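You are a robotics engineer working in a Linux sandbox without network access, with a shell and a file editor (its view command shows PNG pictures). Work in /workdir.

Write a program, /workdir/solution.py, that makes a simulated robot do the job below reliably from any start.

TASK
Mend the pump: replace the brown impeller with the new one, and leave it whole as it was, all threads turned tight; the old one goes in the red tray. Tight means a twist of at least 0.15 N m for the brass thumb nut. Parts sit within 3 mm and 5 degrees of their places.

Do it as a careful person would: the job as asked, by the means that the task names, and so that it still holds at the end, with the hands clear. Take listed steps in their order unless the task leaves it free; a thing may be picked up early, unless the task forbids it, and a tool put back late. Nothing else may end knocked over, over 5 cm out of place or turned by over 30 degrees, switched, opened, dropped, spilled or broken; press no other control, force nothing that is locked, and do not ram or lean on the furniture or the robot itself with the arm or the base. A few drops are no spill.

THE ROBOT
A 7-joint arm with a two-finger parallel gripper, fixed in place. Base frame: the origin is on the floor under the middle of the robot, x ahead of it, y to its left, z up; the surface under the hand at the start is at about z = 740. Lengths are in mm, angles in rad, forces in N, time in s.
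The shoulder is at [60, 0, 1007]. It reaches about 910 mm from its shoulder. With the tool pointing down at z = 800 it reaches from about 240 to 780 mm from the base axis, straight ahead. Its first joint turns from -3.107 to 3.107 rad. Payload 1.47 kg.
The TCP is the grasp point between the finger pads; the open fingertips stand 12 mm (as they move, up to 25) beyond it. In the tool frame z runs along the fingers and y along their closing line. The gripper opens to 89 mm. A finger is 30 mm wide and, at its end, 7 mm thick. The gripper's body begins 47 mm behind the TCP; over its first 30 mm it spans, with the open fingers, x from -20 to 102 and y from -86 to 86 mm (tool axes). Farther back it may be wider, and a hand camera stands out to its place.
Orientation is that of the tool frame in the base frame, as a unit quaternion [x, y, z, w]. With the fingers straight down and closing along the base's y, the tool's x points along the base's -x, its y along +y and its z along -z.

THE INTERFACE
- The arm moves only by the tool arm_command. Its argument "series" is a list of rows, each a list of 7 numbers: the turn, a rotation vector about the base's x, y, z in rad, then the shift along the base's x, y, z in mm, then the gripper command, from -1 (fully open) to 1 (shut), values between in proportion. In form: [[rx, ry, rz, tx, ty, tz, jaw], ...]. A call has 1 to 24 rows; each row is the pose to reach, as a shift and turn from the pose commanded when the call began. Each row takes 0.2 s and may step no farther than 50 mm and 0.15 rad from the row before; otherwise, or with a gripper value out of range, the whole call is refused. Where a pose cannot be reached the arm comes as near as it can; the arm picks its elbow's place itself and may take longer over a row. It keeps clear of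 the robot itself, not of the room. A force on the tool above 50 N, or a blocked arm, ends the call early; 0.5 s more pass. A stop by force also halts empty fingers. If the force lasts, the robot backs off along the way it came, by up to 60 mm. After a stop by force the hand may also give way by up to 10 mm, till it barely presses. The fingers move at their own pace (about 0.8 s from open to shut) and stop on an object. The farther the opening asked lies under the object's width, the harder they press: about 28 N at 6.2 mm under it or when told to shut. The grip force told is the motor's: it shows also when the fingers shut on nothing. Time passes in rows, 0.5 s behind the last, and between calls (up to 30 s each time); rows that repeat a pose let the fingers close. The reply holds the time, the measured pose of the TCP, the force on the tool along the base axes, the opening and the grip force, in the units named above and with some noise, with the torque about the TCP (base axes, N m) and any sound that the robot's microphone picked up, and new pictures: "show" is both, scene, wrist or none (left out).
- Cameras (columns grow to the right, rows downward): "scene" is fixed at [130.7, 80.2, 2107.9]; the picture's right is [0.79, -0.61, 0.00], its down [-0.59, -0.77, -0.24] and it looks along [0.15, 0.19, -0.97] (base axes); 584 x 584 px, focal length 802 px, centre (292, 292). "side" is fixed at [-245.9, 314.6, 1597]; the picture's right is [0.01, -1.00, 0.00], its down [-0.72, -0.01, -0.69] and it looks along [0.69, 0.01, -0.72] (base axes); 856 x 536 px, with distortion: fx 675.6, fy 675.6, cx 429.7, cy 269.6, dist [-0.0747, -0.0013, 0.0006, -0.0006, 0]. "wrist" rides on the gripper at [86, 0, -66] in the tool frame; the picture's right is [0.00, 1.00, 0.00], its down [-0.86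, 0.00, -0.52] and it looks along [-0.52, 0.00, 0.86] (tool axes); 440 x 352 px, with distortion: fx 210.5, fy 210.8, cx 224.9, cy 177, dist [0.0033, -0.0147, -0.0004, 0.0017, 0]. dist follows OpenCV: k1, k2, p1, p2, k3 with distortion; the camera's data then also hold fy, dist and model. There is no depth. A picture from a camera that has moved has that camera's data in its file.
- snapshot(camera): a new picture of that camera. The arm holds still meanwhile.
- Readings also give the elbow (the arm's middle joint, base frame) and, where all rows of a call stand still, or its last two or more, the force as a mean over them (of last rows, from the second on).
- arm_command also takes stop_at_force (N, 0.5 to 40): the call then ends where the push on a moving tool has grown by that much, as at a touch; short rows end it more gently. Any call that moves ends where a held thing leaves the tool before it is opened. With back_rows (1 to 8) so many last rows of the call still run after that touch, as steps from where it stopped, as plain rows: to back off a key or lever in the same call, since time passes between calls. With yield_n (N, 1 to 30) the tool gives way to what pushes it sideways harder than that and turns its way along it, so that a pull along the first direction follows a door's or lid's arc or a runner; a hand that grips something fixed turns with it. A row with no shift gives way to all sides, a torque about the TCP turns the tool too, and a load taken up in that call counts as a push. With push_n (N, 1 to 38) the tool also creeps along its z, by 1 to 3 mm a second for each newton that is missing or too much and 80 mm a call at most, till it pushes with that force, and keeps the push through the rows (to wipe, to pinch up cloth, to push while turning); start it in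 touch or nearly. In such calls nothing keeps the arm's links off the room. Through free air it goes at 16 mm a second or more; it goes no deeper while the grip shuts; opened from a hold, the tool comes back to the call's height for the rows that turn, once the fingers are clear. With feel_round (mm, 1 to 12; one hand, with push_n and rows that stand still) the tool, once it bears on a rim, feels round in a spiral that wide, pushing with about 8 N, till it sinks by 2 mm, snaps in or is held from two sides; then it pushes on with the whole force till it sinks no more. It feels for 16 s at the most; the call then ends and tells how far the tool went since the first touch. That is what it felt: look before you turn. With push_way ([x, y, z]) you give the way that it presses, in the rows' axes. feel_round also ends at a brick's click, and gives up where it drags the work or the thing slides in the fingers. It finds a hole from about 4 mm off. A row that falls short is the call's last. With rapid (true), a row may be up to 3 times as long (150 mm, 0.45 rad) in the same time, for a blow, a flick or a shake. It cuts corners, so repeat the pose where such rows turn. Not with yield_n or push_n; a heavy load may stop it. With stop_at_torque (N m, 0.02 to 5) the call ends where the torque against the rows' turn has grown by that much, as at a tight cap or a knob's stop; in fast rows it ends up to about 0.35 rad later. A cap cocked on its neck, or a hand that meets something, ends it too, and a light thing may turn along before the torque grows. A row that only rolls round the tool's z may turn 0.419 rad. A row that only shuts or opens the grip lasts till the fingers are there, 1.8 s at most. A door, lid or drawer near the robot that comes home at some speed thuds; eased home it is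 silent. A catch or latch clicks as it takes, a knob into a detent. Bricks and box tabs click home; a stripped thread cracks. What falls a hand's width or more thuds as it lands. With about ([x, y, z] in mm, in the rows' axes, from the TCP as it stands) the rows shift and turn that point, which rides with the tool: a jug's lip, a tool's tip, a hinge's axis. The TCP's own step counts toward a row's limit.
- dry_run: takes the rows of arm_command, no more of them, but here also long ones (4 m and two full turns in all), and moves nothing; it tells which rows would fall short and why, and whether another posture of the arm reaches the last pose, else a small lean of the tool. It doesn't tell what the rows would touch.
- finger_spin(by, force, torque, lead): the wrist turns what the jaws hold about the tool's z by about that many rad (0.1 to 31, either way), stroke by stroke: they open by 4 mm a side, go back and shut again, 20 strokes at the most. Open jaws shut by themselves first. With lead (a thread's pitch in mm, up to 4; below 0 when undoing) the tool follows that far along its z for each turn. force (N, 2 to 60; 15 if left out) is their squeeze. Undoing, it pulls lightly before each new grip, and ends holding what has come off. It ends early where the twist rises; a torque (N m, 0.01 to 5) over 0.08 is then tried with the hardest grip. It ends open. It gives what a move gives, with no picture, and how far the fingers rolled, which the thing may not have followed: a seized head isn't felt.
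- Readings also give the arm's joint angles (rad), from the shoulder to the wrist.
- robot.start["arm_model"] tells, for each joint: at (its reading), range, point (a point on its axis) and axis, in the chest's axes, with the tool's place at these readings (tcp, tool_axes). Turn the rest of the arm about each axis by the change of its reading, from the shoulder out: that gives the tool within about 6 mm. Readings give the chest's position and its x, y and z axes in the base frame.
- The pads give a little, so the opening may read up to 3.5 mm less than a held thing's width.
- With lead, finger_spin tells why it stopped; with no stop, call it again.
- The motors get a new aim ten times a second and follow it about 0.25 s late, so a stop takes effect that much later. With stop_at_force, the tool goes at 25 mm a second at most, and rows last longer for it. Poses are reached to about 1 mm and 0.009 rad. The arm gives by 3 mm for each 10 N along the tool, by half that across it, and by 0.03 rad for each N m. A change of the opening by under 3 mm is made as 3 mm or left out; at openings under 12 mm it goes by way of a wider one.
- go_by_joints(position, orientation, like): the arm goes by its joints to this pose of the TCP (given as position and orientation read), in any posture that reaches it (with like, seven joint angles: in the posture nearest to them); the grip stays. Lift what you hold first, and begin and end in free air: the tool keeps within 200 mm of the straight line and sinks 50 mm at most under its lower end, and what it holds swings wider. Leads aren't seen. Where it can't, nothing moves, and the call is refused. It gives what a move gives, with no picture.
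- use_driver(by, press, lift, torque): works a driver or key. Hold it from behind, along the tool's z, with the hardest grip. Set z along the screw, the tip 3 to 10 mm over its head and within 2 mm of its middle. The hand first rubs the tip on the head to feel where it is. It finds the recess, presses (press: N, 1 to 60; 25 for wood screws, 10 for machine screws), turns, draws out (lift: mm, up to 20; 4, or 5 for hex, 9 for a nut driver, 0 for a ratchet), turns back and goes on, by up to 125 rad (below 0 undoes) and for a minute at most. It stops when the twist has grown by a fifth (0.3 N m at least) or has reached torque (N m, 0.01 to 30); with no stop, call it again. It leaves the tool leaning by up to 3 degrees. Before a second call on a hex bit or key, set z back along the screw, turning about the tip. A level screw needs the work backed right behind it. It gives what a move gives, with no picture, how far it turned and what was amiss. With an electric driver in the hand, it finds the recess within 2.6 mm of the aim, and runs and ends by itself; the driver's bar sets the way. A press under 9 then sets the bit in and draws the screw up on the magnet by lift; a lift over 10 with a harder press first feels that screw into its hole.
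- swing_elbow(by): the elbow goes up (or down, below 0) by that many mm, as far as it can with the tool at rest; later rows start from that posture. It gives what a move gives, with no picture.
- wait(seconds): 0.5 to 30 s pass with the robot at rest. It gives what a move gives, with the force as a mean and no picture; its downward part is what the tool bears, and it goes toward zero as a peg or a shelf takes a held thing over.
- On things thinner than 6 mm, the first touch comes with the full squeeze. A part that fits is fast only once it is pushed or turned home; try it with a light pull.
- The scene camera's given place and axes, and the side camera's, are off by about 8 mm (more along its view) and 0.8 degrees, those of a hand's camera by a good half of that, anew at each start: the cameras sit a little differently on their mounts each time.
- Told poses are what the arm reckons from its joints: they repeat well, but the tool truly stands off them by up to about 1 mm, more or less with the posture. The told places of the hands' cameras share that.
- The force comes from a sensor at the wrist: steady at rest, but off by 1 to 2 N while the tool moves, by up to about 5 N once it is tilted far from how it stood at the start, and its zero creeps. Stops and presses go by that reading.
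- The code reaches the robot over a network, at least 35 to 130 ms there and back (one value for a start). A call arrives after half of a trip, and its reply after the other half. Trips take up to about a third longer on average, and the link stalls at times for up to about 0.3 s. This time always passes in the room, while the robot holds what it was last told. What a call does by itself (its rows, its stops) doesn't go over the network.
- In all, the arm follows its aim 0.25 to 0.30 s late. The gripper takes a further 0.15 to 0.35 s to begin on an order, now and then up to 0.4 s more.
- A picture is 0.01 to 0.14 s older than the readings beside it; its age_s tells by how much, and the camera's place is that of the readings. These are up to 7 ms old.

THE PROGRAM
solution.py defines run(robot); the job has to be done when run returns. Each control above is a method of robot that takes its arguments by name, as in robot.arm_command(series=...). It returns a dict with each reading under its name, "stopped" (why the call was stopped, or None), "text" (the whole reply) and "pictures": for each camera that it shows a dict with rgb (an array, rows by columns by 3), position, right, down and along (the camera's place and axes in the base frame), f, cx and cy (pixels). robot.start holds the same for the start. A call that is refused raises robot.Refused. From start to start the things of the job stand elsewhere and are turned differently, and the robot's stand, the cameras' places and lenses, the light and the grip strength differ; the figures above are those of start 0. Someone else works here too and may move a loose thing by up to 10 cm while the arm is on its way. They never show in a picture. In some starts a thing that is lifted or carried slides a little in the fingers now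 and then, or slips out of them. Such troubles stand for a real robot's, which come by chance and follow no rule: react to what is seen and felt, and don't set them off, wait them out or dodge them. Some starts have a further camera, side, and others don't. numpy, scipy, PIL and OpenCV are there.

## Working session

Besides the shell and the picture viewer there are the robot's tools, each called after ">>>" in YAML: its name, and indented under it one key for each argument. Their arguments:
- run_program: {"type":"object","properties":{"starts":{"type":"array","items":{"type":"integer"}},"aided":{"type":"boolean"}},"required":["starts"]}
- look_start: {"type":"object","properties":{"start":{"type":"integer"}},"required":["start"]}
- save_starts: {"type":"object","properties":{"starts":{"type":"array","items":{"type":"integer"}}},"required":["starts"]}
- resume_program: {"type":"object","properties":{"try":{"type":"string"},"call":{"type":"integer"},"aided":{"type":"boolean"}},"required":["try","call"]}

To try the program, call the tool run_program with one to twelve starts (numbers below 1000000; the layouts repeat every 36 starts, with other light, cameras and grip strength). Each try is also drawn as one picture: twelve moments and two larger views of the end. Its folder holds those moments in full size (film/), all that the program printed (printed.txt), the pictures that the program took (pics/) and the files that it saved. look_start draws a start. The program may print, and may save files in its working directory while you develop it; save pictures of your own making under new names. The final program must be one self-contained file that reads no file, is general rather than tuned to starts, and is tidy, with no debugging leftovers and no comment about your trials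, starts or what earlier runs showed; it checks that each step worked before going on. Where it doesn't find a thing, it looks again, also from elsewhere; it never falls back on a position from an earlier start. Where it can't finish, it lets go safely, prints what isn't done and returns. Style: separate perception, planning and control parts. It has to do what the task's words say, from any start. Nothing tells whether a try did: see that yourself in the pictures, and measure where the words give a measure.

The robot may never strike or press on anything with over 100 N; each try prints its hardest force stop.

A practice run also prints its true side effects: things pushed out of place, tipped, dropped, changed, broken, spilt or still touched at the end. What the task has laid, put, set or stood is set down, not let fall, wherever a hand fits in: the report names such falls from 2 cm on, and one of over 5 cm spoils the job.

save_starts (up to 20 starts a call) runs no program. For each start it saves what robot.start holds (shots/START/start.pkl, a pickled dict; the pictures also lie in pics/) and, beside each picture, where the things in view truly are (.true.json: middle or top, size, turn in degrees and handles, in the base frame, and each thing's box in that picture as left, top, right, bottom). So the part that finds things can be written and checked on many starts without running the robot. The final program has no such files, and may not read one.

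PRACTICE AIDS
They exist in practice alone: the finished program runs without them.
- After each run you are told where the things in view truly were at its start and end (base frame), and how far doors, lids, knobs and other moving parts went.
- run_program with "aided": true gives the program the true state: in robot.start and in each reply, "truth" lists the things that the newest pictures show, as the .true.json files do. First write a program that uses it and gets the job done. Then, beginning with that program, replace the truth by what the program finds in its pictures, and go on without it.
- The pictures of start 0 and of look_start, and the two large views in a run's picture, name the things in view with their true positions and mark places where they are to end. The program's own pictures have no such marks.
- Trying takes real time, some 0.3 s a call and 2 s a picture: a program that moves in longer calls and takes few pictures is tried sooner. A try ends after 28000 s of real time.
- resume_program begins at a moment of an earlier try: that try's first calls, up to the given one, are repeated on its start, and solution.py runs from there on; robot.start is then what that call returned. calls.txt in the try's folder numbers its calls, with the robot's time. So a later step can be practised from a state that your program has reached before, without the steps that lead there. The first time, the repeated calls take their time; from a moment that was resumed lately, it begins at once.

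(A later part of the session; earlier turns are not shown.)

```bash
cd /workdir && ls && wc -l src/* && cat dev/build.sh && cat src/a_perception.py
```

```text
dev
pics
runs
shots
solution.py
src
src_018
src_023
start0
tools_list.py
  631 src/a_perception.py
  205 src/b_planning.py
  808 src/c_control.py
 1644 total
#!/bin/bash
# build.sh final | build.sh dev [stop_step] [resume_dir resume_step] ; EXTRA=file appends an experiment
cd /workdir
cat src/a_perception.py src/b_planning.py src/c_control.py > dev/sol.py
if [ "$1" = final ]; then cp dev/sol.py solution.py; else
 R=None; [ -n "$3" ] && R="('$3',$4)"
 { cat dev/sol.py; [ -n "$EXTRA" ] && cat $EXTRA; echo; echo "_RESUME=$R; _STOP=${2:-99}"; cat dev/harness.py; } > solution.py
 [ -n "$3" ] && grep "== STEP $4 " runs/$3/trace.txt
fi
python3 -c "import ast;ast.parse(open('/workdir/solution.py').read())" && wc -l dev/sol.py
"""Mend the pump: take it apart, swap the impeller and put it together again.

Lengths are in mm, angles in rad, forces in N. A pose is a 4 x 4 matrix. A thing's own
frame has its origin in the middle of its foot. The tool's `roll` is the compass
direction of its x axis, on which the hand camera sits.
"""
import itertools
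import re

import cv2
import numpy as np
from scipy.spatial import cKDTree
from scipy.spatial.transform import Rotation


# ======================================================================================
# Geometry and the shapes of the things
# ======================================================================================

SHOULDER = np.array([60.0, 0.0, 1007.0])
ZENITH = np.array([0.0, 0.0, 1e4])


def pose(x=0.0, y=0.0, z=0.0, yaw=0.0):
    c, s = np.cos(yaw), np.sin(yaw)
    return np.array([[c, -s, 0, x], [s, c, 0, y], [0, 0, 1, z], [0, 0, 0, 1.0]])


def nudge(step):
    """The pose for a small step: three shifts, then a rotation vector."""
    out = pose(*step[:3])
    out[:3, :3] = Rotation.from_rotvec(step[3:]).as_matrix()
    return out


def pitch(angle):
    """The turn that tilts z toward x."""
    return nudge((0, 0, 0, 0, angle, 0))


def raised(frame, height):
    return pose(z=height) @ frame


def apply(frame, points):
    return np.asarray(points, float) @ frame[:3, :3].T + frame[:3, 3]


def yaw_of(frame):
    return np.arctan2(frame[1, 0], frame[0, 0])


def tilt_of(frame):
    return np.arccos(np.clip(frame[2, 2], -1, 1))


def wrap(angle, period=2 * np.pi):
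    return (angle + period / 2) % period - period / 2


def apart(a, b):
    """Level distance between two poses."""
    return np.linalg.norm(a[:2, 3] - b[:2, 3])


def arc(x, y, z, r, n, start=0.0, end=2 * np.pi):
    """Edge samples on a level arc, as rows of point and tangent."""
    a = start + (end - start) * (np.arange(n) + 0.5) / n
    return np.column_stack([x + r * np.cos(a), y + r * np.sin(a), z + 0 * a,
                            -np.sin(a), np.cos(a), 0 * a])


def line(a, b, n):
    a, b = np.array(a, float), np.array(b, float)
    t = (np.arange(n)[:, None] + 0.5) / n
    return np.hstack([a + t * (b - a), np.tile((b - a) / np.linalg.norm(b - a), (n, 1))])


def oblong(hx, hy, z, corner, n):
    """The straight sides of a level rectangle, less its corners."""
    sides = [line((corner - hx, s * hy, z), (hx - corner, s * hy, z), n) for s in (-1, 1)]
    ends = [line((s * hx, corner - hy, z), (s * hx, hy - corner, z), round(n * hy / hx))
            for s in (-1, 1)]
    return np.vstack(sides + ends)


def ears(root, tip, half, z):
    """The outline of two ears that stand out along x."""
    parts = [line((s * tip, 2 - half, z), (s * tip, half - 2, z), 5) for s in (-1, 1)]
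    parts += [line((s * root, t * half, z), (s * (tip - 2), t * half, z), 6)
              for s in (-1, 1) for t in (-1, 1)]
    return np.vstack(parts)


def rims(*circles):
    """Edge samples on circles about z, each given by its radius and height."""
    return np.vstack([arc(0, 0, z, r, int(6 + 1.7 * r)) for r, z in circles])


def cylinder(x, y, r, z0, z1):
    return 1, x, y, r, r, z0, z1


def block(x, y, hx, hy, z0, z1):
    return 0, x, y, hx, hy, z0, z1


def outline(frame, solids):
    """Points along the upper and lower edges of solids."""
    return apply(frame, np.vstack([
        (arc(0, 0, z, hx, 24) if is_round else oblong(hx, hy, z, 0, int(hx / 3) + 2))[:, :3]
        + (x, y, 0) for is_round, x, y, hx, hy, *ends in solids for z in ends]))


def hidden(points, eye, frame, solids):
    """Which points the solids, standing in `frame`, hide from the eye."""
    back = np.linalg.inv(frame)
    start = apply(back, points)[:, None]
    way = apply(back, eye) - start
    way = np.where(np.abs(way) < 1e-6, 1e-6, way)
    middle = np.column_stack([solids[:, 1:3], solids[:, 5:].mean(1)])
    half = np.column_stack([solids[:, 3:5], (solids[:, 6] - solids[:, 5]) / 2]) - 0.4
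    t0, t1 = (middle - half - start) / way, (middle + half - start) / way
    enter = np.maximum(np.minimum(t0, t1).max(2), 1.5 / np.linalg.norm(way, axis=2))
    leave = np.minimum(np.maximum(t0, t1).min(2), 1)
    offset, flat = (start - middle)[..., :2], way[..., :2]
    nearest = np.clip(-(offset * flat).sum(2) / (flat ** 2).sum(2), enter, leave)
    in_circle = np.linalg.norm(offset + nearest[..., None] * flat, axis=2) < half[:, 0]
    return ((enter < leave) & (in_circle | (solids[:, 0] == 0))).any(1)


class Shape:
    """Edges to fit, solids that hide and obstruct, and spots of known colour.

    `period` is the yaw after which the shape looks the same; 0 for a round one.
    """

    rest = pose()

    def __init__(self, edges, solids, spots, period):
        self.edges = np.vstack(edges)
        self.solids = np.array(solids, float)
        self.spots = [(colour, np.array(points, float)[:, :3]) for colour, points in spots]
        self.period = period
        self.height = outline(self.rest, self.solids)[:, 2].max()
        self.radius = np.linalg.norm(self.edges[:, :2], axis=1).max()

    def body(self, frame):
        """The pose of the solids when the shape stands at `frame`, and the solids."""
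        return frame @ self.rest, self.solids

    def edges_from(self, eye):
        return self.edges

    def uncovered(self, points):
        return ~hidden(points, ZENITH, *self.body(pose()))

    def carrying(self, other, at):
        """This shape with another one fixed to it at the offset `at`."""
        x, y, z = at
        return Shape([self.edges, other.edges + (x, y, z, 0, 0, 0)],
                     np.vstack([self.solids, other.solids + (0, x, y, 0, 0, z, z)]),
                     self.spots + [(c, points + at) for c, points in other.spots], self.period)


class Tipped(Shape):
    """An upright shape that has fallen over, toward x. `rest` is its pose on the ground."""

    def __init__(self, upright, edges, tilt):
        turn = pitch(tilt) @ pose(z=-upright.height / 2)
        self.rest = raised(turn, -outline(turn, upright.solids)[:, 2].min())
        self.solids, self.own_edges = upright.solids, edges
        self.drums = [(r, low, high) for is_round, _, _, r, _, low, high in self.solids if is_round]
        skin = np.vstack([arc(0, 0, z, share * r, 8)[:, :3] for r, low, high in self.drums
                          for z, share in ((low, 0.8), ((low + high) / 2, 1), (high, 0.8))])
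        skin, edges = apply(self.rest, skin), self.edges_from(ZENITH)
        skin = skin[self.uncovered(skin - (0, 0, 0.1)) & ~self.uncovered(skin - (0, 0, 4))]
        super().__init__([edges[self.uncovered(edges[:, :3])]], self.solids,
                         [(upright.spots[0][0], skin)],
                         2 * np.pi if tilt < 3 else 0)

    def edges_from(self, eye):
        """The edges, and the lines along which the round sides turn away from the eye."""
        x, y, _ = apply(np.linalg.inv(self.rest), eye)
        edges = [self.own_edges]
        for (r, low, high), side in itertools.product(self.drums, (-1, 1)):
            if np.hypot(x, y) > 1.2 * r:
                turn = pose(yaw=np.arctan2(y, x) + side * np.arccos(r / np.hypot(x, y)))
                edges.append(line(*apply(turn, [(r, 0, low), (r, 0, high)]), int(high - low) // 3))
        edges = np.vstack(edges)
        return np.hstack([apply(self.rest, edges[:, :3]), edges[:, 3:] @ self.rest[:3, :3].T])


def rests(upright, edges, *degrees):
    """The shapes of a part in all the ways that it can lie, the upright one first."""
    return [upright] + [Tipped(upright, edges, tilt) for tilt in np.radians(degrees)]


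def impeller_shape(colour):
    turns = np.arange(6) * np.pi / 3
    vanes = [line(*apply(pose(yaw=a), [(11, side, 11), (25, side, 11)]), 4)
             for a in turns for side in (-1.2, 1.2)]
    return Shape([arc(0, 0, 3.3, 27.2, 42), arc(0, 0, 30, 7.9, 16)] + vanes,
                 [cylinder(0, 0, 27, 0, 3.3), cylinder(0, 0, 8, 3.3, 31)],
                 [(colour, np.vstack([arc(0, 0, 4, 20, 9), arc(0, 0, 31, 3, 3)]))], np.pi / 3)


BASE, BASE_TOP = (85.0, 60.0), 13.0
RIM_Z, COVER_THICK, STUD_X, STUD_TOP = 120.0, 5.0, 56.0, 136.0

PUMP = Shape(
    [oblong(85.3, 60.2, 13.2, 4, 16), arc(0, 0, RIM_Z, 39.1, 40), arc(0, 0, RIM_Z, 31.7, 32),
     ears(43, 65.9, 9.9, RIM_Z)]
    + [arc(s * 73.3, t * 45.1, 18, 3.8, 6) for s in (-1, 1) for t in (-1, 1)],
    [block(0, 0, *BASE, 0, BASE_TOP), cylinder(0, 0, 44, BASE_TOP, 92),
     cylinder(0, 0, 39, 92, RIM_Z), block(22, 55, 7, 30, 100, 114), block(0, 0, 66, 10, 110, RIM_Z)]
    + [solid for s in (-1, 1) for solid in (block(s * 55, 0, 9, 42, BASE_TOP, 52),
                                            cylinder(s * STUD_X, 0, 3, RIM_Z, STUD_TOP))],
    [("wood", oblong(78, 54, 13, 0, 5)), ("blue", line((22, 48, 114), (22, 78, 114), 4)),
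     ("blue", arc(0, 0, RIM_Z, 35.5, 8))],
    2 * np.pi)
COVER = Shape(
    [arc(0, 0, 5, 39, 44), arc(0, 0, 24, 16.6, 20), arc(0, 0, 24, 11.7, 20), ears(43, 67, 11, 5),
     arc(-STUD_X, 0, 5, 3.6, 8), arc(STUD_X, 0, 5, 3.6, 8)],
    [cylinder(0, 0, 39, 0, 5), block(0, 0, 67, 11, 0, 5), cylinder(0, 0, 17, 5, 24)],
    [("grey", arc(0, 0, 5, 33, 10))], np.pi)
NUT = Shape([arc(0, 0, 15, 11.26, 28), arc(0, 0, 15, 2.75, 8), arc(0, 0, 5, 11.26, 20)],
            [cylinder(0, 0, 11.3, 5, 15), cylinder(0, 0, 7.4, 0, 5)],
            [("brass", np.vstack([arc(0, 0, 15, 7.5, 6), arc(0, 0, 6, 10, 6)]))], 0)
STRAINER = Shape([arc(0, 0, 31, 25.8, 48), arc(0, 0, 0.5, 25.8, 48)], [cylinder(0, 0, 26, 0, 32)],
                 [("black", arc(0, 0, 32, 18, 8))], 0)
OLD_IMPELLER, NEW_IMPELLER = impeller_shape("brown"), impeller_shape("white")
RED_TRAY = Shape(
    [oblong(64.8, 49.8, 17, 14, 14), oblong(57, 42, 3, 14, 8)],
    [block(0, 0, 65, 50, 0, 4)] + [block(s * 63, 0, 2, 50, 4, 18) for s in (-1, 1)]
    + [block(0, s * 48, 65, 2, 4, 18) for s in (-1, 1)],
    [("red", oblong(61, 46, 18, 6, 5)), ("not red", oblong(70, 55, 18, 6, 5))], np.pi)


NUT_RESTS = rests(NUT, rims((11.26, 15), (2.75, 15), (11.26, 5), (7.4, 0), (3.5, 0)), 52, 90, 180)
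STRAINER_RESTS = rests(STRAINER, rims((25.8, 31), (25.8, 0.5), (18.5, 0)), 90, 180)
OLD_RESTS, NEW_RESTS = (rests(shape, rims((27.2, 0), (2.5, 0), (7.9, 30)), 131, 180)
                        for shape in (OLD_IMPELLER, NEW_IMPELLER))


def fingertip(gap):
    """How far the fingertips stand beyond the TCP at this opening."""
    return float(np.interp(gap, (0, 23, 36, 52, 70, 89), (25, 25.1, 24.8, 22.9, 18.5, 12)))


def finger_solids(gap):
    """The fingers as solids in the tool's frame."""
    tip, inner = fingertip(gap), gap / 2
    return np.array([solid for s in (-1, 1) for solid in (
        block(0, s * (inner + 4), 16, 5, tip - 45, tip + 1),
        block(0, s * (inner + 10), 18, 10, tip - 55, tip - 18),
        block(0, s * (inner + 25), 18, 25, -70, tip - 42))])


# ======================================================================================
# Perception
# ======================================================================================

SURE, SEEN = 0.6, 0.42
SLOPE_UNIT = np.float32(20)


def ramp(value, low, high):
    return np.clip((value - low) / (high - low), 0, 1)


def batches(rows, size=1500):
    return np.array_split(rows, len(rows) // size + 1)


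def colour_layers(image, bright):
    """For each named colour, how well each pixel matches it (0 to 1)."""
    r, g, b = np.moveaxis(cv2.GaussianBlur(image, (0, 0), 1), 2, 0)
    total = r + g + b + 15
    light, yellow = (r + g + b) / (3 * bright), (g - b) / total
    red, blue = (r - 2 * g + b) / total, (b - r) / total
    plain = ramp(np.abs(blue), 0.13, 0.09)
    warm = ramp(red, 0.1, 0.05) * ramp(-blue, 0.03, 0.07)
    return {"blue": ramp(blue, 0.1, 0.16), "red": ramp(red, 0.05, 0.11),
            "not red": ramp(red, 0.11, 0.05),
            "wood": warm * ramp(yellow, 0.025, 0.05),
            "brass": np.maximum(warm * ramp(yellow, 0.06, 0.12), 0.6 * ramp(light, 1.05, 1.15)),
            "brown": warm * ramp(yellow, 0.025, 0.05) * ramp(light, 0.9, 0.7),
            "black": plain * ramp(light, 0.65, 0.45), "white": plain * ramp(light, 0.45, 0.7),
            "grey": plain * ramp(light, 0.3, 0.45) * ramp(-blue, 0.05, 0.01)}


class View:
    """One picture with its camera.

    `mount` corrects the told place of the camera. `hand` lists the pose and solids of
    what rides in front of it: the fingers, then a part that they hold.
    """

    def __init__(self, picture, mount=None, hand=()):
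        axes = np.column_stack([picture["right"], picture["down"], picture["along"]])
        self.told = pose(*picture["position"])
        self.told[:3, :3] = Rotation.from_matrix(axes).as_matrix()
        self.mount = pose() if mount is None else mount
        self.focal = np.array([picture["f"], picture.get("fy", picture["f"])])
        self.centre = np.array([picture["cx"], picture["cy"]])
        self.lens = np.array(picture.get("dist", np.zeros(5)), float)
        self.hand = list(hand)
        image = cv2.GaussianBlur(np.asarray(picture["rgb"], np.float32), (0, 0), 0.7)
        bright = np.percentile(image.mean(2), 90)
        slope = [cv2.Sobel(image, -1, dx, 1 - dx, scale=25 / bright) for dx in (1, 0)]
        rough = np.sqrt(sum((cv2.GaussianBlur(s, (0, 0), 1) ** 2).sum(2) for s in slope))
        self.plain = cv2.erode((rough < 7).astype(np.uint8), np.ones((3, 3))) > 0
        self.dark = image.mean(2) < 0.25 * bright
        self.slope = [np.rint(SLOPE_UNIT * s).astype(np.int16) for s in slope]
        self.colours = {name: (255 * layer).astype(np.uint8)
                        for name, layer in colour_layers(image, bright).items()}

    @property
    def camera(self):
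        return self.told @ self.mount

    def project(self, points, mount=None):
        camera = self.camera if mount is None else self.told @ mount
        local = (points - camera[:3, 3]) @ camera[:3, :3]
        depth = np.maximum(local[..., 2], 1.0)
        x, y = (np.clip(local[..., i] / depth, -1.6, 1.6) for i in (0, 1))
        k1, k2, p1, p2, k3 = self.lens
        r2 = x * x + y * y
        swell = 1 + r2 * (k1 + r2 * (k2 + r2 * k3))
        return np.stack([x * swell + 2 * p1 * x * y + p2 * (r2 + 2 * x * x),
                         y * swell + 2 * p2 * x * y + p1 * (r2 + 2 * y * y)],
< truncated lines 358-361 >
...n.shape[::-1]) - 1 - border
        return ((pixels >= border) & (pixels <= high)).all(-1)

    def read(self, layer, pixels, *more):
        """The values of an image layer at these pixels, 0 outside the picture."""
        col = np.clip(np.rint(pixels[..., 0]), 0, layer.shape[1] - 1).astype(int)
        row = np.clip(np.rint(pixels[..., 1]), 0, layer.shape[0] - 1).astype(int)
        return layer[(row, col) + more] * self.inside(pixels, 0)

    def tint(self, colour, points):
        """How well the picture matches a colour at these points (0 to 1)."""
        return self.read(self.colours[colour], self.project(points)) / 255

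    def shows(self, points, others):
        """Which points are in the picture and not behind the fingers or the other things."""
        seen = self.inside(self.project(points))
        for frame, solids in [*others, *self.hand]:
            seen[seen] = ~hidden(points[seen], self.camera[:3, 3], frame, solids)
        return seen

    def overlooks(self, points):
        """Which points the camera looks down on steeply enough to judge them."""
        way = self.camera[:3, 3] - points
        return np.linalg.norm(way, axis=-1) < 1.7 * way[..., 2]

    def normals(self, points, tangents):
        pixels = self.project(points)
        along = self.project(points + tangents) - pixels
        along /= np.linalg.norm(along, axis=-1, keepdims=True) + 1e-9
        return pixels, along[..., ::-1] * (-1, 1)

    def find_edges(self, pixels, normals, reach):
        """How far along each normal the best edge lies, and how strong it is."""
        if len(pixels) == 0:
            return np.zeros(0), np.zeros(0)
        steps = 0.5 * np.arange(-int(2 * reach) - 1, int(2 * reach) + 2)
        grid = (pixels[:, None] + steps[:, None] * normals[:, None]).astype(np.float32)
        gx, gy = (cv2.remap(s, grid, None, cv2.INTER_CUBIC) / SLOPE_UNIT for s in self.slope)
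        nx, ny = normals[:, 0, None, None], normals[:, 1, None, None]
        across = np.linalg.norm(gx * nx + gy * ny, axis=2)
        clean = across - np.linalg.norm(gy * nx - gx * ny, axis=2)
        before, here, after = across[:, :-2], across[:, 1:-1], across[:, 2:]
        strength = np.maximum(clean[:, 1:-1], 0) * (here >= before) * (here >= after)
        best = (np.sqrt(strength) * np.exp(-0.5 * (steps[1:-1] / reach) ** 2)).argmax(1)
        pick = np.arange(len(best)), best
        bend = np.minimum(before[pick] - 2 * here[pick] + after[pick], -1e-6)
        between = np.clip(0.25 * (before[pick] - after[pick]) / bend, -0.25, 0.25)
        return steps[best + 1] + between, strength[pick]

    def edge_layers(self, slack):
        """For each of eight directions, how clear an edge lies within `slack` pixels."""
        gx, gy = (s / SLOPE_UNIT for s in self.slope)
        xx, yy, xy = (gx * gx).sum(2), (gy * gy).sum(2), (gx * gy).sum(2)
        facing, strength = 0.5 * np.arctan2(2 * xy, xx - yy), ramp(np.sqrt(xx + yy), 3, 12)
        disc = cv2.getStructuringElement(cv2.MORPH_ELLIPSE, (2 * slack + 1,) * 2)
        return np.dstack([cv2.dilate((strength * np.cos(facing - k * np.pi / 8) ** 10)
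                                     .astype(np.float32), disc) for k in range(8)])


class Sighting:
    """Where a shape was fitted, and how well the pictures bear that out (0 to 1)."""

    def __init__(self, shape, frame, hits, colour, shown):
        self.shape, self.frame, self.colour, self.shown = shape, frame, colour, shown
        self.edges = hits.sum() / max(len(hits), 1)
        self.score = self.edges * (0.4 + 0.6 * colour) * ramp(shown, 0.1, 0.3)
        self.evidence = (self.score - 0.55) * len(hits)


def visible_edges(view, shape, frame, others):
    edges = shape.edges_from(apply(np.linalg.inv(frame), view.camera[:3, 3]))
    points = apply(frame, edges[:, :3])
    seen = view.shows(points, [shape.body(frame), *others])
    own = edges[seen]
    return (own[:, :3], *view.normals(points[seen], own[:, 3:] @ frame[:3, :3].T))


def judge(views, shape, frame, others):
    """How much of the shape's outline and colour the pictures show at this pose."""
    hits, tints = [], []
    for view in views:
        _, pixels, normals = visible_edges(view, shape, frame, others)
        offset, strength = view.find_edges(pixels, normals, 2)
        hits.append(ramp(np.abs(offset), 1.5, 0.8) * ramp(strength, 1, 4))
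        for colour, spots in shape.spots:
            points = apply(frame, spots)
            points = points[view.shows(points, [shape.body(frame), *others])]
            if len(points):
                tints.append(view.tint(colour, points).mean())
    hits = np.concatenate(hits)
    return Sighting(shape, frame, hits, np.mean(tints or [0.0]),
                    len(hits) / (len(views) * len(shape.edges)))


def match_edges(view, shape, frame, others, reach):
    """Pairs the shape's visible edge points with the edges that the picture shows."""
    own, pixels, normals = visible_edges(view, shape, frame, others)
    offset, strength = view.find_edges(pixels, normals, reach)
    return own, pixels + offset[:, None] * normals, normals, ramp(strength, 1, 12)


def adjust(x, place, views, matches, scale):
    """Robust least squares over x, which a unit prior holds near zero.

    `place(x)` gives the shape's pose and the cameras' mount (None: as the views have it).
    """
    def misfit(x):
        frame, mount = place(x)
        return np.concatenate([
            ((view.project(apply(frame, own), mount) - found) * normals).sum(1)
            for view, (own, found, normals, _) in zip(views, matches)])

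    trust = np.concatenate([match[3] for match in matches]) / max(1.0, scale) ** 2
    for _ in range(5):
        error = misfit(x)
        slope = np.column_stack([(misfit(x + 1e-3 * e) - error) / 1e-3 for e in np.eye(len(x))])
        weighted = slope.T * trust / (1 + (error / scale) ** 2)
        x = x - np.linalg.solve(weighted @ slope + np.eye(len(x)), weighted @ error + x)
    return x


def fit(views, shape, frame, play, others=(), reaches=(5, 3, 2, 1.5), pivot=None):
    """Moves a shape's edges onto those in the pictures.

    `play` tells how far each shift and turn is expected to be off, in the axes of
    `pivot` (the shape's own if left out); 0 holds it fixed.
    """
    pivot = frame if pivot is None else pivot
    basis, rest = np.diag(play)[:, np.asarray(play) > 0], np.linalg.inv(pivot) @ frame

    def place(x):
        return pivot @ nudge(basis @ x) @ rest, None

    x = np.zeros(basis.shape[1])
    for reach in reaches:
        matches = [match_edges(view, shape, place(x)[0], others, reach) for view in views]
        x = adjust(x, place, views, matches, reach / 4)
    return judge(views, shape, place(x)[0], others)


def calibrate(views, shape, frames, height):
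    """Fits the hand camera's mount and the pose of one upright shape at a known height.

    `frames` are the poses that fit each view alone. The views keep the new mount.
    """
    start = pose(*np.mean([frame[:2, 3] for frame in frames], 0), height, yaw_of(frames[0]))

    def place(x):
        return (start @ pose(20 * x[0], 20 * x[1], 0, 0.1 * x[2]),
                nudge(x[3:] * (6, 6, 6, 0.01, 0.01, 0.01)))

    for view in views:
        view.mount = pose()
    x = np.zeros(9)
    matches = [match_edges(view, shape, frame, (), 2) for view, frame in zip(views, frames)]
    for scale in (20, 3, 1, 0.5, 0.4, 0.4):
        x = adjust(x, place, views, matches, scale)
        frame, mount = place(x)
        if scale <= 1:
            for view in views:
                view.mount = mount
            matches = [match_edges(view, shape, frame, (), 4 * scale) for view in views]
    return mount, min((judge([view], shape, frame, ()) for view in views), key=lambda s: s.edges)


def sliding(shape, shift=20.0, rise=0.0, turn=0.2):
    """The play of a thing that stands upright."""
    return np.array([shift, shift, rise, 0, 0, turn if shape.period else 0])


def search(view, shape, around, radius, allows=None, others=(), rise=0.0, keep=4):
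    """Sightings of a shape on the level of a pose and within `radius` of it, the best first.

    `allows` tells at which points it can be at all.
    """
    scale = view.focal[0] / np.linalg.norm(view.camera[:3, 3] - around[:3, 3])
    step = max(2.0, 2.5 / scale)
    axis = np.arange(-radius, radius + step, step)
    places = np.stack(np.meshgrid(axis, axis, [0.0]), -1).reshape(-1, 3)
    places = places[np.linalg.norm(places, axis=1) <= radius] + around[:3, 3]
    out = np.linalg.norm((places - SHOULDER)[:, :2], axis=1)
    places = places[(out > 280) & (out < 860) & view.overlooks(places)
                    & view.inside(view.project(places + (0, 0, shape.height / 3)), -10)]
    if allows is not None:
        places = places[allows(places)]
    if radius > 40:
        halo = arc(0, 0, 0, shape.radius + 5 + 5 / scale, 16)[:, :3]
        places = places[sum(view.read(view.plain, view.project(places + h)) for h in halo) > 2]
    edges = shape.edges[shape.uncovered(shape.edges[:, :3]) & (shape.edges[:, 2] > 1)]
    tints = [(colour, spots) for colour, spots in shape.spots if shape.uncovered(spots).any()]
    edges = edges[::max(1, len(edges) // 60)]
    span = np.linalg.norm(edges[:, :2], axis=1).mean()
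    turns = max(1, int(np.ceil(shape.period * span / (2.5 * step))))
    layers, found = view.edge_layers(2), []
    yaws = yaw_of(around) + wrap(np.arange(turns) * shape.period / turns, shape.period or 1)
    for yaw, likely in itertools.product(yaws, batches(np.arange(len(places)))):
        turn, tint = pose(yaw=yaw), np.zeros(len(places))
        for k, (colour, spots) in enumerate(tints):
            points = places[likely, None] + apply(turn, spots)
            tint[likely] += view.tint(colour, points).mean(1) / len(tints)
            likely = likely[tint[likely] > 0.3 * (k + 1) / len(tints)]
        pixels, normals = view.normals(places[likely, None] + apply(turn, edges[:, :3]),
                                       apply(turn, edges[:, 3:]))
        facing = np.rint(np.arctan2(normals[..., 1], normals[..., 0]) * 8 / np.pi).astype(int) % 8
        score = view.read(layers, pixels, facing).mean(1) * (0.4 + 0.6 * tint[likely])
        found += [(score[k], *places[likely[k]], yaw) for k in np.argsort(-score)[:40]]
    starts = []
    for _, *place in sorted(found, reverse=True):
        start = pose(*place)
        if len(starts) < keep and all(apart(start, other) > 2.5 * step
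                                      or abs(wrap(place[3] - yaw_of(other))) > 2
                                      for other in starts):
            starts.append(start)
    return best_first(fit([view], shape, start, sliding(shape, rise=rise), others,
                          (4, 4, 3, 2, 1.5)) for start in starts)


def best_first(sightings):
    return sorted(sightings, key=lambda sighting: -sighting.score)


def locate(views, shape, around, radius, allows, others):
    """Sightings of a shape, each tested in all the views that ought to show it."""
    found = []
    for view in views:
        for seen in search(view, shape, around, radius, allows, others, rise=4):
            if seen.score > SEEN and all(apart(seen.frame, old.frame) > 6 for old in found):
                witnesses = [other for other in views if other is view
                             or other.overlooks(seen.frame[:3, 3])
                             and judge([other], shape, seen.frame, others).shown > 0.6]
                found.append(fit(witnesses, shape, seen.frame, sliding(shape, rise=4), others))
                found[-1].score *= 1.0 if len(witnesses) > 1 else 0.75
    return best_first(seen for seen in found if seen.score > SEEN)


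def tell_rest(views, shapes, around, others):
    """The best sighting among the ways that a part can lie, as the later views bear it out."""
    found = []
    for shape, view in itertools.product(shapes, views[:2]):
        for seen in search(view, shape, around, 25, None, others, rise=4, keep=2):
            for turn in (0, np.pi) if shape.period > 4 else (0,):
                start = seen.frame @ pose(yaw=turn)
                frame = fit(views, shape, start, sliding(shape, rise=8) + (0, 0, 0, 0.05, 0.05, 0),
                            others, (8, 5, 3, 2, 1.5), raised(start, shape.height / 2)).frame
                found.append(judge(views[1:], shape, frame, others))
    return max(found, key=lambda seen: seen.evidence, default=None)


class Ground:
    """A map of the plain, empty surface on the level of a pose.

    For each of the `points`, `room` holds the radius of such surface around it, and
    `inland` how far it lies within the outer edge of all that surface.
    """

    def __init__(self, around, cell=4.0, span=520.0):
        self.cell, self.axis = cell, np.arange(-span, span + cell, cell)
        grid = np.stack(np.meshgrid(self.axis, self.axis, [0.0]), -1)
        self.points = grid.reshape(-1, 3) + around[:3, 3]
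        self.room = self.inland = np.zeros(len(self.points))

    def add(self, views, others):
        shown, marked = np.zeros(len(self.points)), np.zeros(len(self.points), bool)
        for view in views:
            for steep in batches(np.flatnonzero(view.overlooks(self.points))):
                seen = steep[view.shows(self.points[steep], others)]
                shown[seen] += 1
                marked[seen] |= view.read(~view.plain | view.dark, view.project(self.points[seen]))
        self.room = self._depth((shown >= 2) & ~marked | (self.room > 0))
        core = (self.room > 25) & (np.linalg.norm((self.points - SHOULDER)[:, :2], axis=1) > 340)
        if core.any():
            core = core.reshape(len(self.axis), -1).astype(np.uint8)
            hull = cv2.fillConvexPoly(core, cv2.convexHull(cv2.findNonZero(core)), 1)
            self.inland = 25 + self._depth(hull) - self._depth(1 - hull, beyond=1)

    def _depth(self, mask, beyond=0):
        """How deep each point lies inside a region."""
        mask = np.pad(mask.reshape(len(self.axis), -1).astype(np.uint8), 1, constant_values=beyond)
        return self.cell * cv2.distanceTransform(mask, cv2.DIST_L2, 5)[1:-1, 1:-1].ravel()

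    def spots(self, room, near, stride):
        """Some of the points with that much room and how far inland they lie, nearest first."""
        order = np.argsort(np.linalg.norm(self.points - near[:3, 3], axis=1))
        order = order[self.room[order] > room][::stride]
        return zip(self.points[order], self.inland[order])

    def cells(self, points):
        steps = np.rint((points - self.points[0])[:, :2] / self.cell).astype(int)
        return np.clip(steps, 0, len(self.axis) - 1) @ (1, len(self.axis))

    def room_at(self, points):
        return self.room[self.cells(points)]

    def forbid(self, frame, radius):
        away = np.linalg.norm((self.points - frame[:3, 3])[:, :2], axis=1)
        self.room = np.minimum(self.room, np.maximum(away - radius, 0))
```

```bash
cd /workdir && cat src/b_planning.py
```

```text
# ======================================================================================
# Planning
# ======================================================================================

WORKTOP = 743.0
WRIST, EYE = np.array([0.0, 0.0, -247.0]), np.array([86.0, 0.0, -66.0])
ROLL_LIMIT = 2.6
LEAN_LIMITS = (-0.52, 1.02)


def bearing(frame):
    """The compass direction from the shoulder to a pose."""
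    return np.arctan2(frame[1, 3] - SHOULDER[1], frame[0, 3] - SHOULDER[0])


def twist(tool):
    """The tool's roll, counted from the direction in which the arm reaches."""
    return wrap(yaw_of(tool) - bearing(tool))


def tool_pose(point, roll, lean=0.0):
    """The tool pointing down, or leaning so that its camera rises."""
    return pose(*point, roll) @ pitch(-lean) @ np.diag([1.0, -1.0, -1.0, 1.0])


def tool_over(frame, height, roll):
    return tool_pose(frame[:3, 3] + (0, 0, height), roll)


def spare_reach(tool):
    """How much farther out the arm could hold the tool in this attitude."""
    x, y, z = apply(np.linalg.inv(tool), SHOULDER) - WRIST
    return 76 + np.sqrt(max(649 ** 2 - z ** 2, 0)) - np.hypot(x, y)


def drawn_in(tool, spare=8.0):
    """The pose itself, or the nearest one on the way to the shoulder that is in reach."""
    short = max(0.0, spare - spare_reach(tool))
    return pose(*(-short * np.array([np.cos(bearing(tool)), np.sin(bearing(tool))]))) @ tool


def lifted(tool, height):
    """The pose in reach above this one that is at least at the given height."""
    return drawn_in(raised(tool, max(0.0, height - tool[2, 3])))


def leaned(tool, spare=16.0):
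    """The pose with its fingers leaning outward by as much as it takes to reach it."""
    out, axis = tool.copy(), np.array([np.sin(bearing(tool)), -np.cos(bearing(tool)), 0])
    for angle in np.arange(0, 0.6, 0.02):
        out[:3, :3] = Rotation.from_rotvec(angle * axis).as_matrix() @ tool[:3, :3]
        if spare_reach(out) >= spare:
            break
    return out


def holding(in_hand, frame, roll, period=0.0):
    """The tool's pose that holds a part at `frame`, turned to suit this roll.

    With a period, the part is only turned by whole periods.
    """
    back = np.linalg.inv(in_hand)
    turn = wrap(roll - yaw_of(frame @ back))
    return frame @ pose(yaw=turn - wrap(turn, period) if period else turn) @ back


def glide(start, end, step):
    """Poses from start to end, one a row. The roll keeps away from the wrist's stop."""
    swing = twist(end) - twist(start) + wrap(bearing(end) - bearing(start))
    rest = Rotation.from_matrix((pose(yaw=-swing) @ end)[:3, :3] @ start[:3, :3].T).as_rotvec()
    shift = end[:3, 3] - start[:3, 3]
    rows = np.ceil(max(np.linalg.norm(shift) / step, (abs(swing) + np.linalg.norm(rest)) / 0.14, 1))
    path = []
    for t in np.arange(1, rows + 1) / rows:
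        frame = pose(*(start[:3, 3] + t * shift), t * swing)
        frame[:3, :3] = frame[:3, :3] @ Rotation.from_rotvec(t * rest).as_matrix() @ start[:3, :3]
        path.append(frame)
    return path


def route(start, corner, end, step):
    """Poses from start to end, pausing at the corner."""
    lead_in = glide(start, corner, step) + [corner] if np.abs(corner - start).max() > 0.5 else []
    return lead_in + glide(corner, end, step)


def clearance(tool, gap, obstacles):
    """How near the hand comes to the obstacle points on its way down; below 0 it hits them."""
    x, y, z = apply(np.linalg.inv(tool), obstacles).T
    hand = [(-15, 15, gap / 2 + 8, fingertip(gap)), (-18, 18, gap / 2 + 19, fingertip(gap) - 18),
            (-18, 18, gap / 2 + 48, -18), (-24, 24, 58, -44), (-32, 32, 58, -75),
            (0, 104, 22, -46), (-60, 0, 22, -68), (-45, 45, 45, -125)]
    return min(np.max([back - x, x - front, np.abs(y) - half, z - tip], 0).min()
               for back, front, half, tip in hand)


def choose_hold(frame, holds, roll, obstacles):
    """A pose of the tool over `frame` and its opening, from a list of (height, opening).

    The first hold that leaves the hand room wins, at the roll nearest to the given one.
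    """
    if spare_reach(tool_over(frame, holds[0][0] + 50, 0)) < 8:
        options = [(leaned(tool_over(frame, height + 3, bearing(frame))), gap)
                   for height, gap in holds]
    else:
        options = [(tool_over(frame, height, roll + 0.2 * k), gap)
                   for height, gap in holds for k in sorted(range(-15, 16), key=abs)]
    return max((option for option in options if abs(twist(option[0])) < ROLL_LIMIT),
               key=lambda option: min(clearance(*option, obstacles), 12))


def upright_lean(in_hand):
    """The lean of the tool that comes nearest to standing its part up, and the tilt then left."""
    lean = 0.25 + wrap(np.arctan2(in_hand[0, 2], -in_hand[2, 2]) - 0.25)
    return np.clip(lean, *LEAN_LIMITS), abs(lean - np.clip(lean, *LEAN_LIMITS))


def choose_righting_hold(part, obstacles):
    """A pose of the tool across a fallen part's axis from which it can be stood up best."""
    body, solids = part.shape.body(part.frame)
    waist, floor = apply(body, (0, 0, part.waist)), outline(body, solids)[:, 2].min()
    rolls = bearing(body) + 0.2 * np.array(sorted(range(-13, 14), key=abs))
    if np.sin(tilt_of(body)) > 0.15:
        rolls = np.arctan2(body[1, 2], body[0, 2]) + np.array([0, np.pi])
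    options = []
    for lean, roll in itertools.product((0, -0.26, 0.26, -0.52, 0.52), rolls):
        depth = min(8, (waist[2] - floor - 15 * abs(np.sin(lean)) - 1.5) / np.cos(lean))
        tool = tool_pose(waist, roll, lean) @ pose(z=depth - fingertip(part.width))
        if depth > -1.5 and abs(twist(tool)) < ROLL_LIMIT:
            room = min(clearance(tool, part.open_gap, obstacles), spare_reach(raised(tool, 50)) - 9)
            left = upright_lean(np.linalg.inv(tool) @ body)[1]
            options.append(((min(room, 5), -round(left, 1), min(room, 20)), tool))
    return max(options, key=lambda option: option[0])[1]


def choose_righting_place(ground, part, near, obstacles):
    """The tool's pose that sets a part down as upright as it can, or None.

    The nearest spot wins where the hand has room to lean both ways.
    """
    strip, tree = line((-125, 0, 0), (115, 0, 0), 12)[:, :3], cKDTree(obstacles)
    best, best_margin = None, 0.25
    for (spot, inland), turn in itertools.product(ground.spots(35, near, 7),
                                                  (0.7, -0.7, 1.1, -1.1, 1.5, -1.5)):
        roll = bearing(pose(*spot)) + turn
        margin = min(1.0, inland / 120, ground.room_at(apply(pose(*spot, roll), strip)).min() / 30)
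        for lean in LEAN_LIMITS:
            if margin > best_margin:
                tool = tool_pose(spot + (0, 0, 30), roll, lean)
                wrist = apply(tool, WRIST)
                margin = min(margin, spare_reach(tool) / 60, tree.query(wrist)[0] / 150,
                             (np.linalg.norm((wrist - SHOULDER)[:2]) - 280) / 60,
                             tree.query(spot)[0] / 90, clearance(tool, 70, obstacles) / 40)
        if margin > best_margin:
            best, best_margin = tool_pose(spot, roll, upright_lean(part.in_hand)[0]), margin
    if best is None:
        return None
    corners = apply(best, [(x, 0, fingertip(part.width)) for x in (-15, 15)])
    lowest = np.vstack([corners, outline(best @ part.in_hand, part.shape.solids)])[:, 2].min()
    return raised(best, best[2, 3] - lowest)


def choose_parking(ground, part, pump, roll, obstacles):
    """A pose for a part on bare ground close to the pump, or None.

    The nearest spot with ample room for the part and the hand wins, else the roomiest.
    """
    edge, near = outline(pose(), part.shape.solids), cKDTree(obstacles[:, :2])
    best, best_margin = None, 0.25
    for spot, inland in ground.spots(part.shape.solids[0, 3] + 6, pump, 3):
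        for turn in (0, 0.8, -0.8, 1.4, -1.4) if part.shape.period == np.pi else (0,):
            frame = pose(*spot, yaw_of(pump) + turn)
            tool, rim = tool_over(frame, part.grip_height, roll + turn), apply(frame, edge)
            margin = min(1.0, spare_reach(tool) / 55, inland / 100, ground.room_at(rim).min() / 22)
            if margin > best_margin and abs(twist(tool)) < ROLL_LIMIT:
                margin = min(margin, near.query(rim[:, :2])[0].min() / 40,
                             clearance(tool, part.open_gap, obstacles) / 30)
                if margin > best_margin:
                    best, best_margin = frame, margin
    return best


def close_poses(frame, height, others):
    """Two places from which the hand camera sees a thing close up, from different sides."""
    obstacles, top = np.vstack([outline(*other) for other in others]), raised(frame, height)
    chosen = []
    for rise, turn in itertools.product((35, 70, 120, 180), (0.7, -0.7, 1.3, -1.3, 0, 1.9, -1.9)):
        tool = drawn_in(tool_over(top, rise, bearing(frame) + turn), 10)
        if (clearance(tool, 70, obstacles) > 10
                and all(abs(twist(tool) - twist(other)) > 1.1 for other in chosen)
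                and not any(hidden([top[:3, 3]], apply(tool, EYE), *other) for other in others)):
            chosen.append(tool)
    return chosen[:2]


def survey_poses(around, height):
    """Places from which the hand camera looks over the worktop on both sides of a pose."""
    ahead = bearing(around)
    frame = pose(*around[:2, 3], height, ahead)
    return [drawn_in(tool_pose(apply(frame, (out, side, 0)), ahead + turn), 15)
            for out, side, turn in ((-80, 260, -0.9), (-70, 140, -1.3), (-30, 20, -0.3),
                                    (-80, -130, 0.9), (-50, -230, 1.5), (-100, -310, 0.6),
                                    (-160, -410, 0.3))]
```

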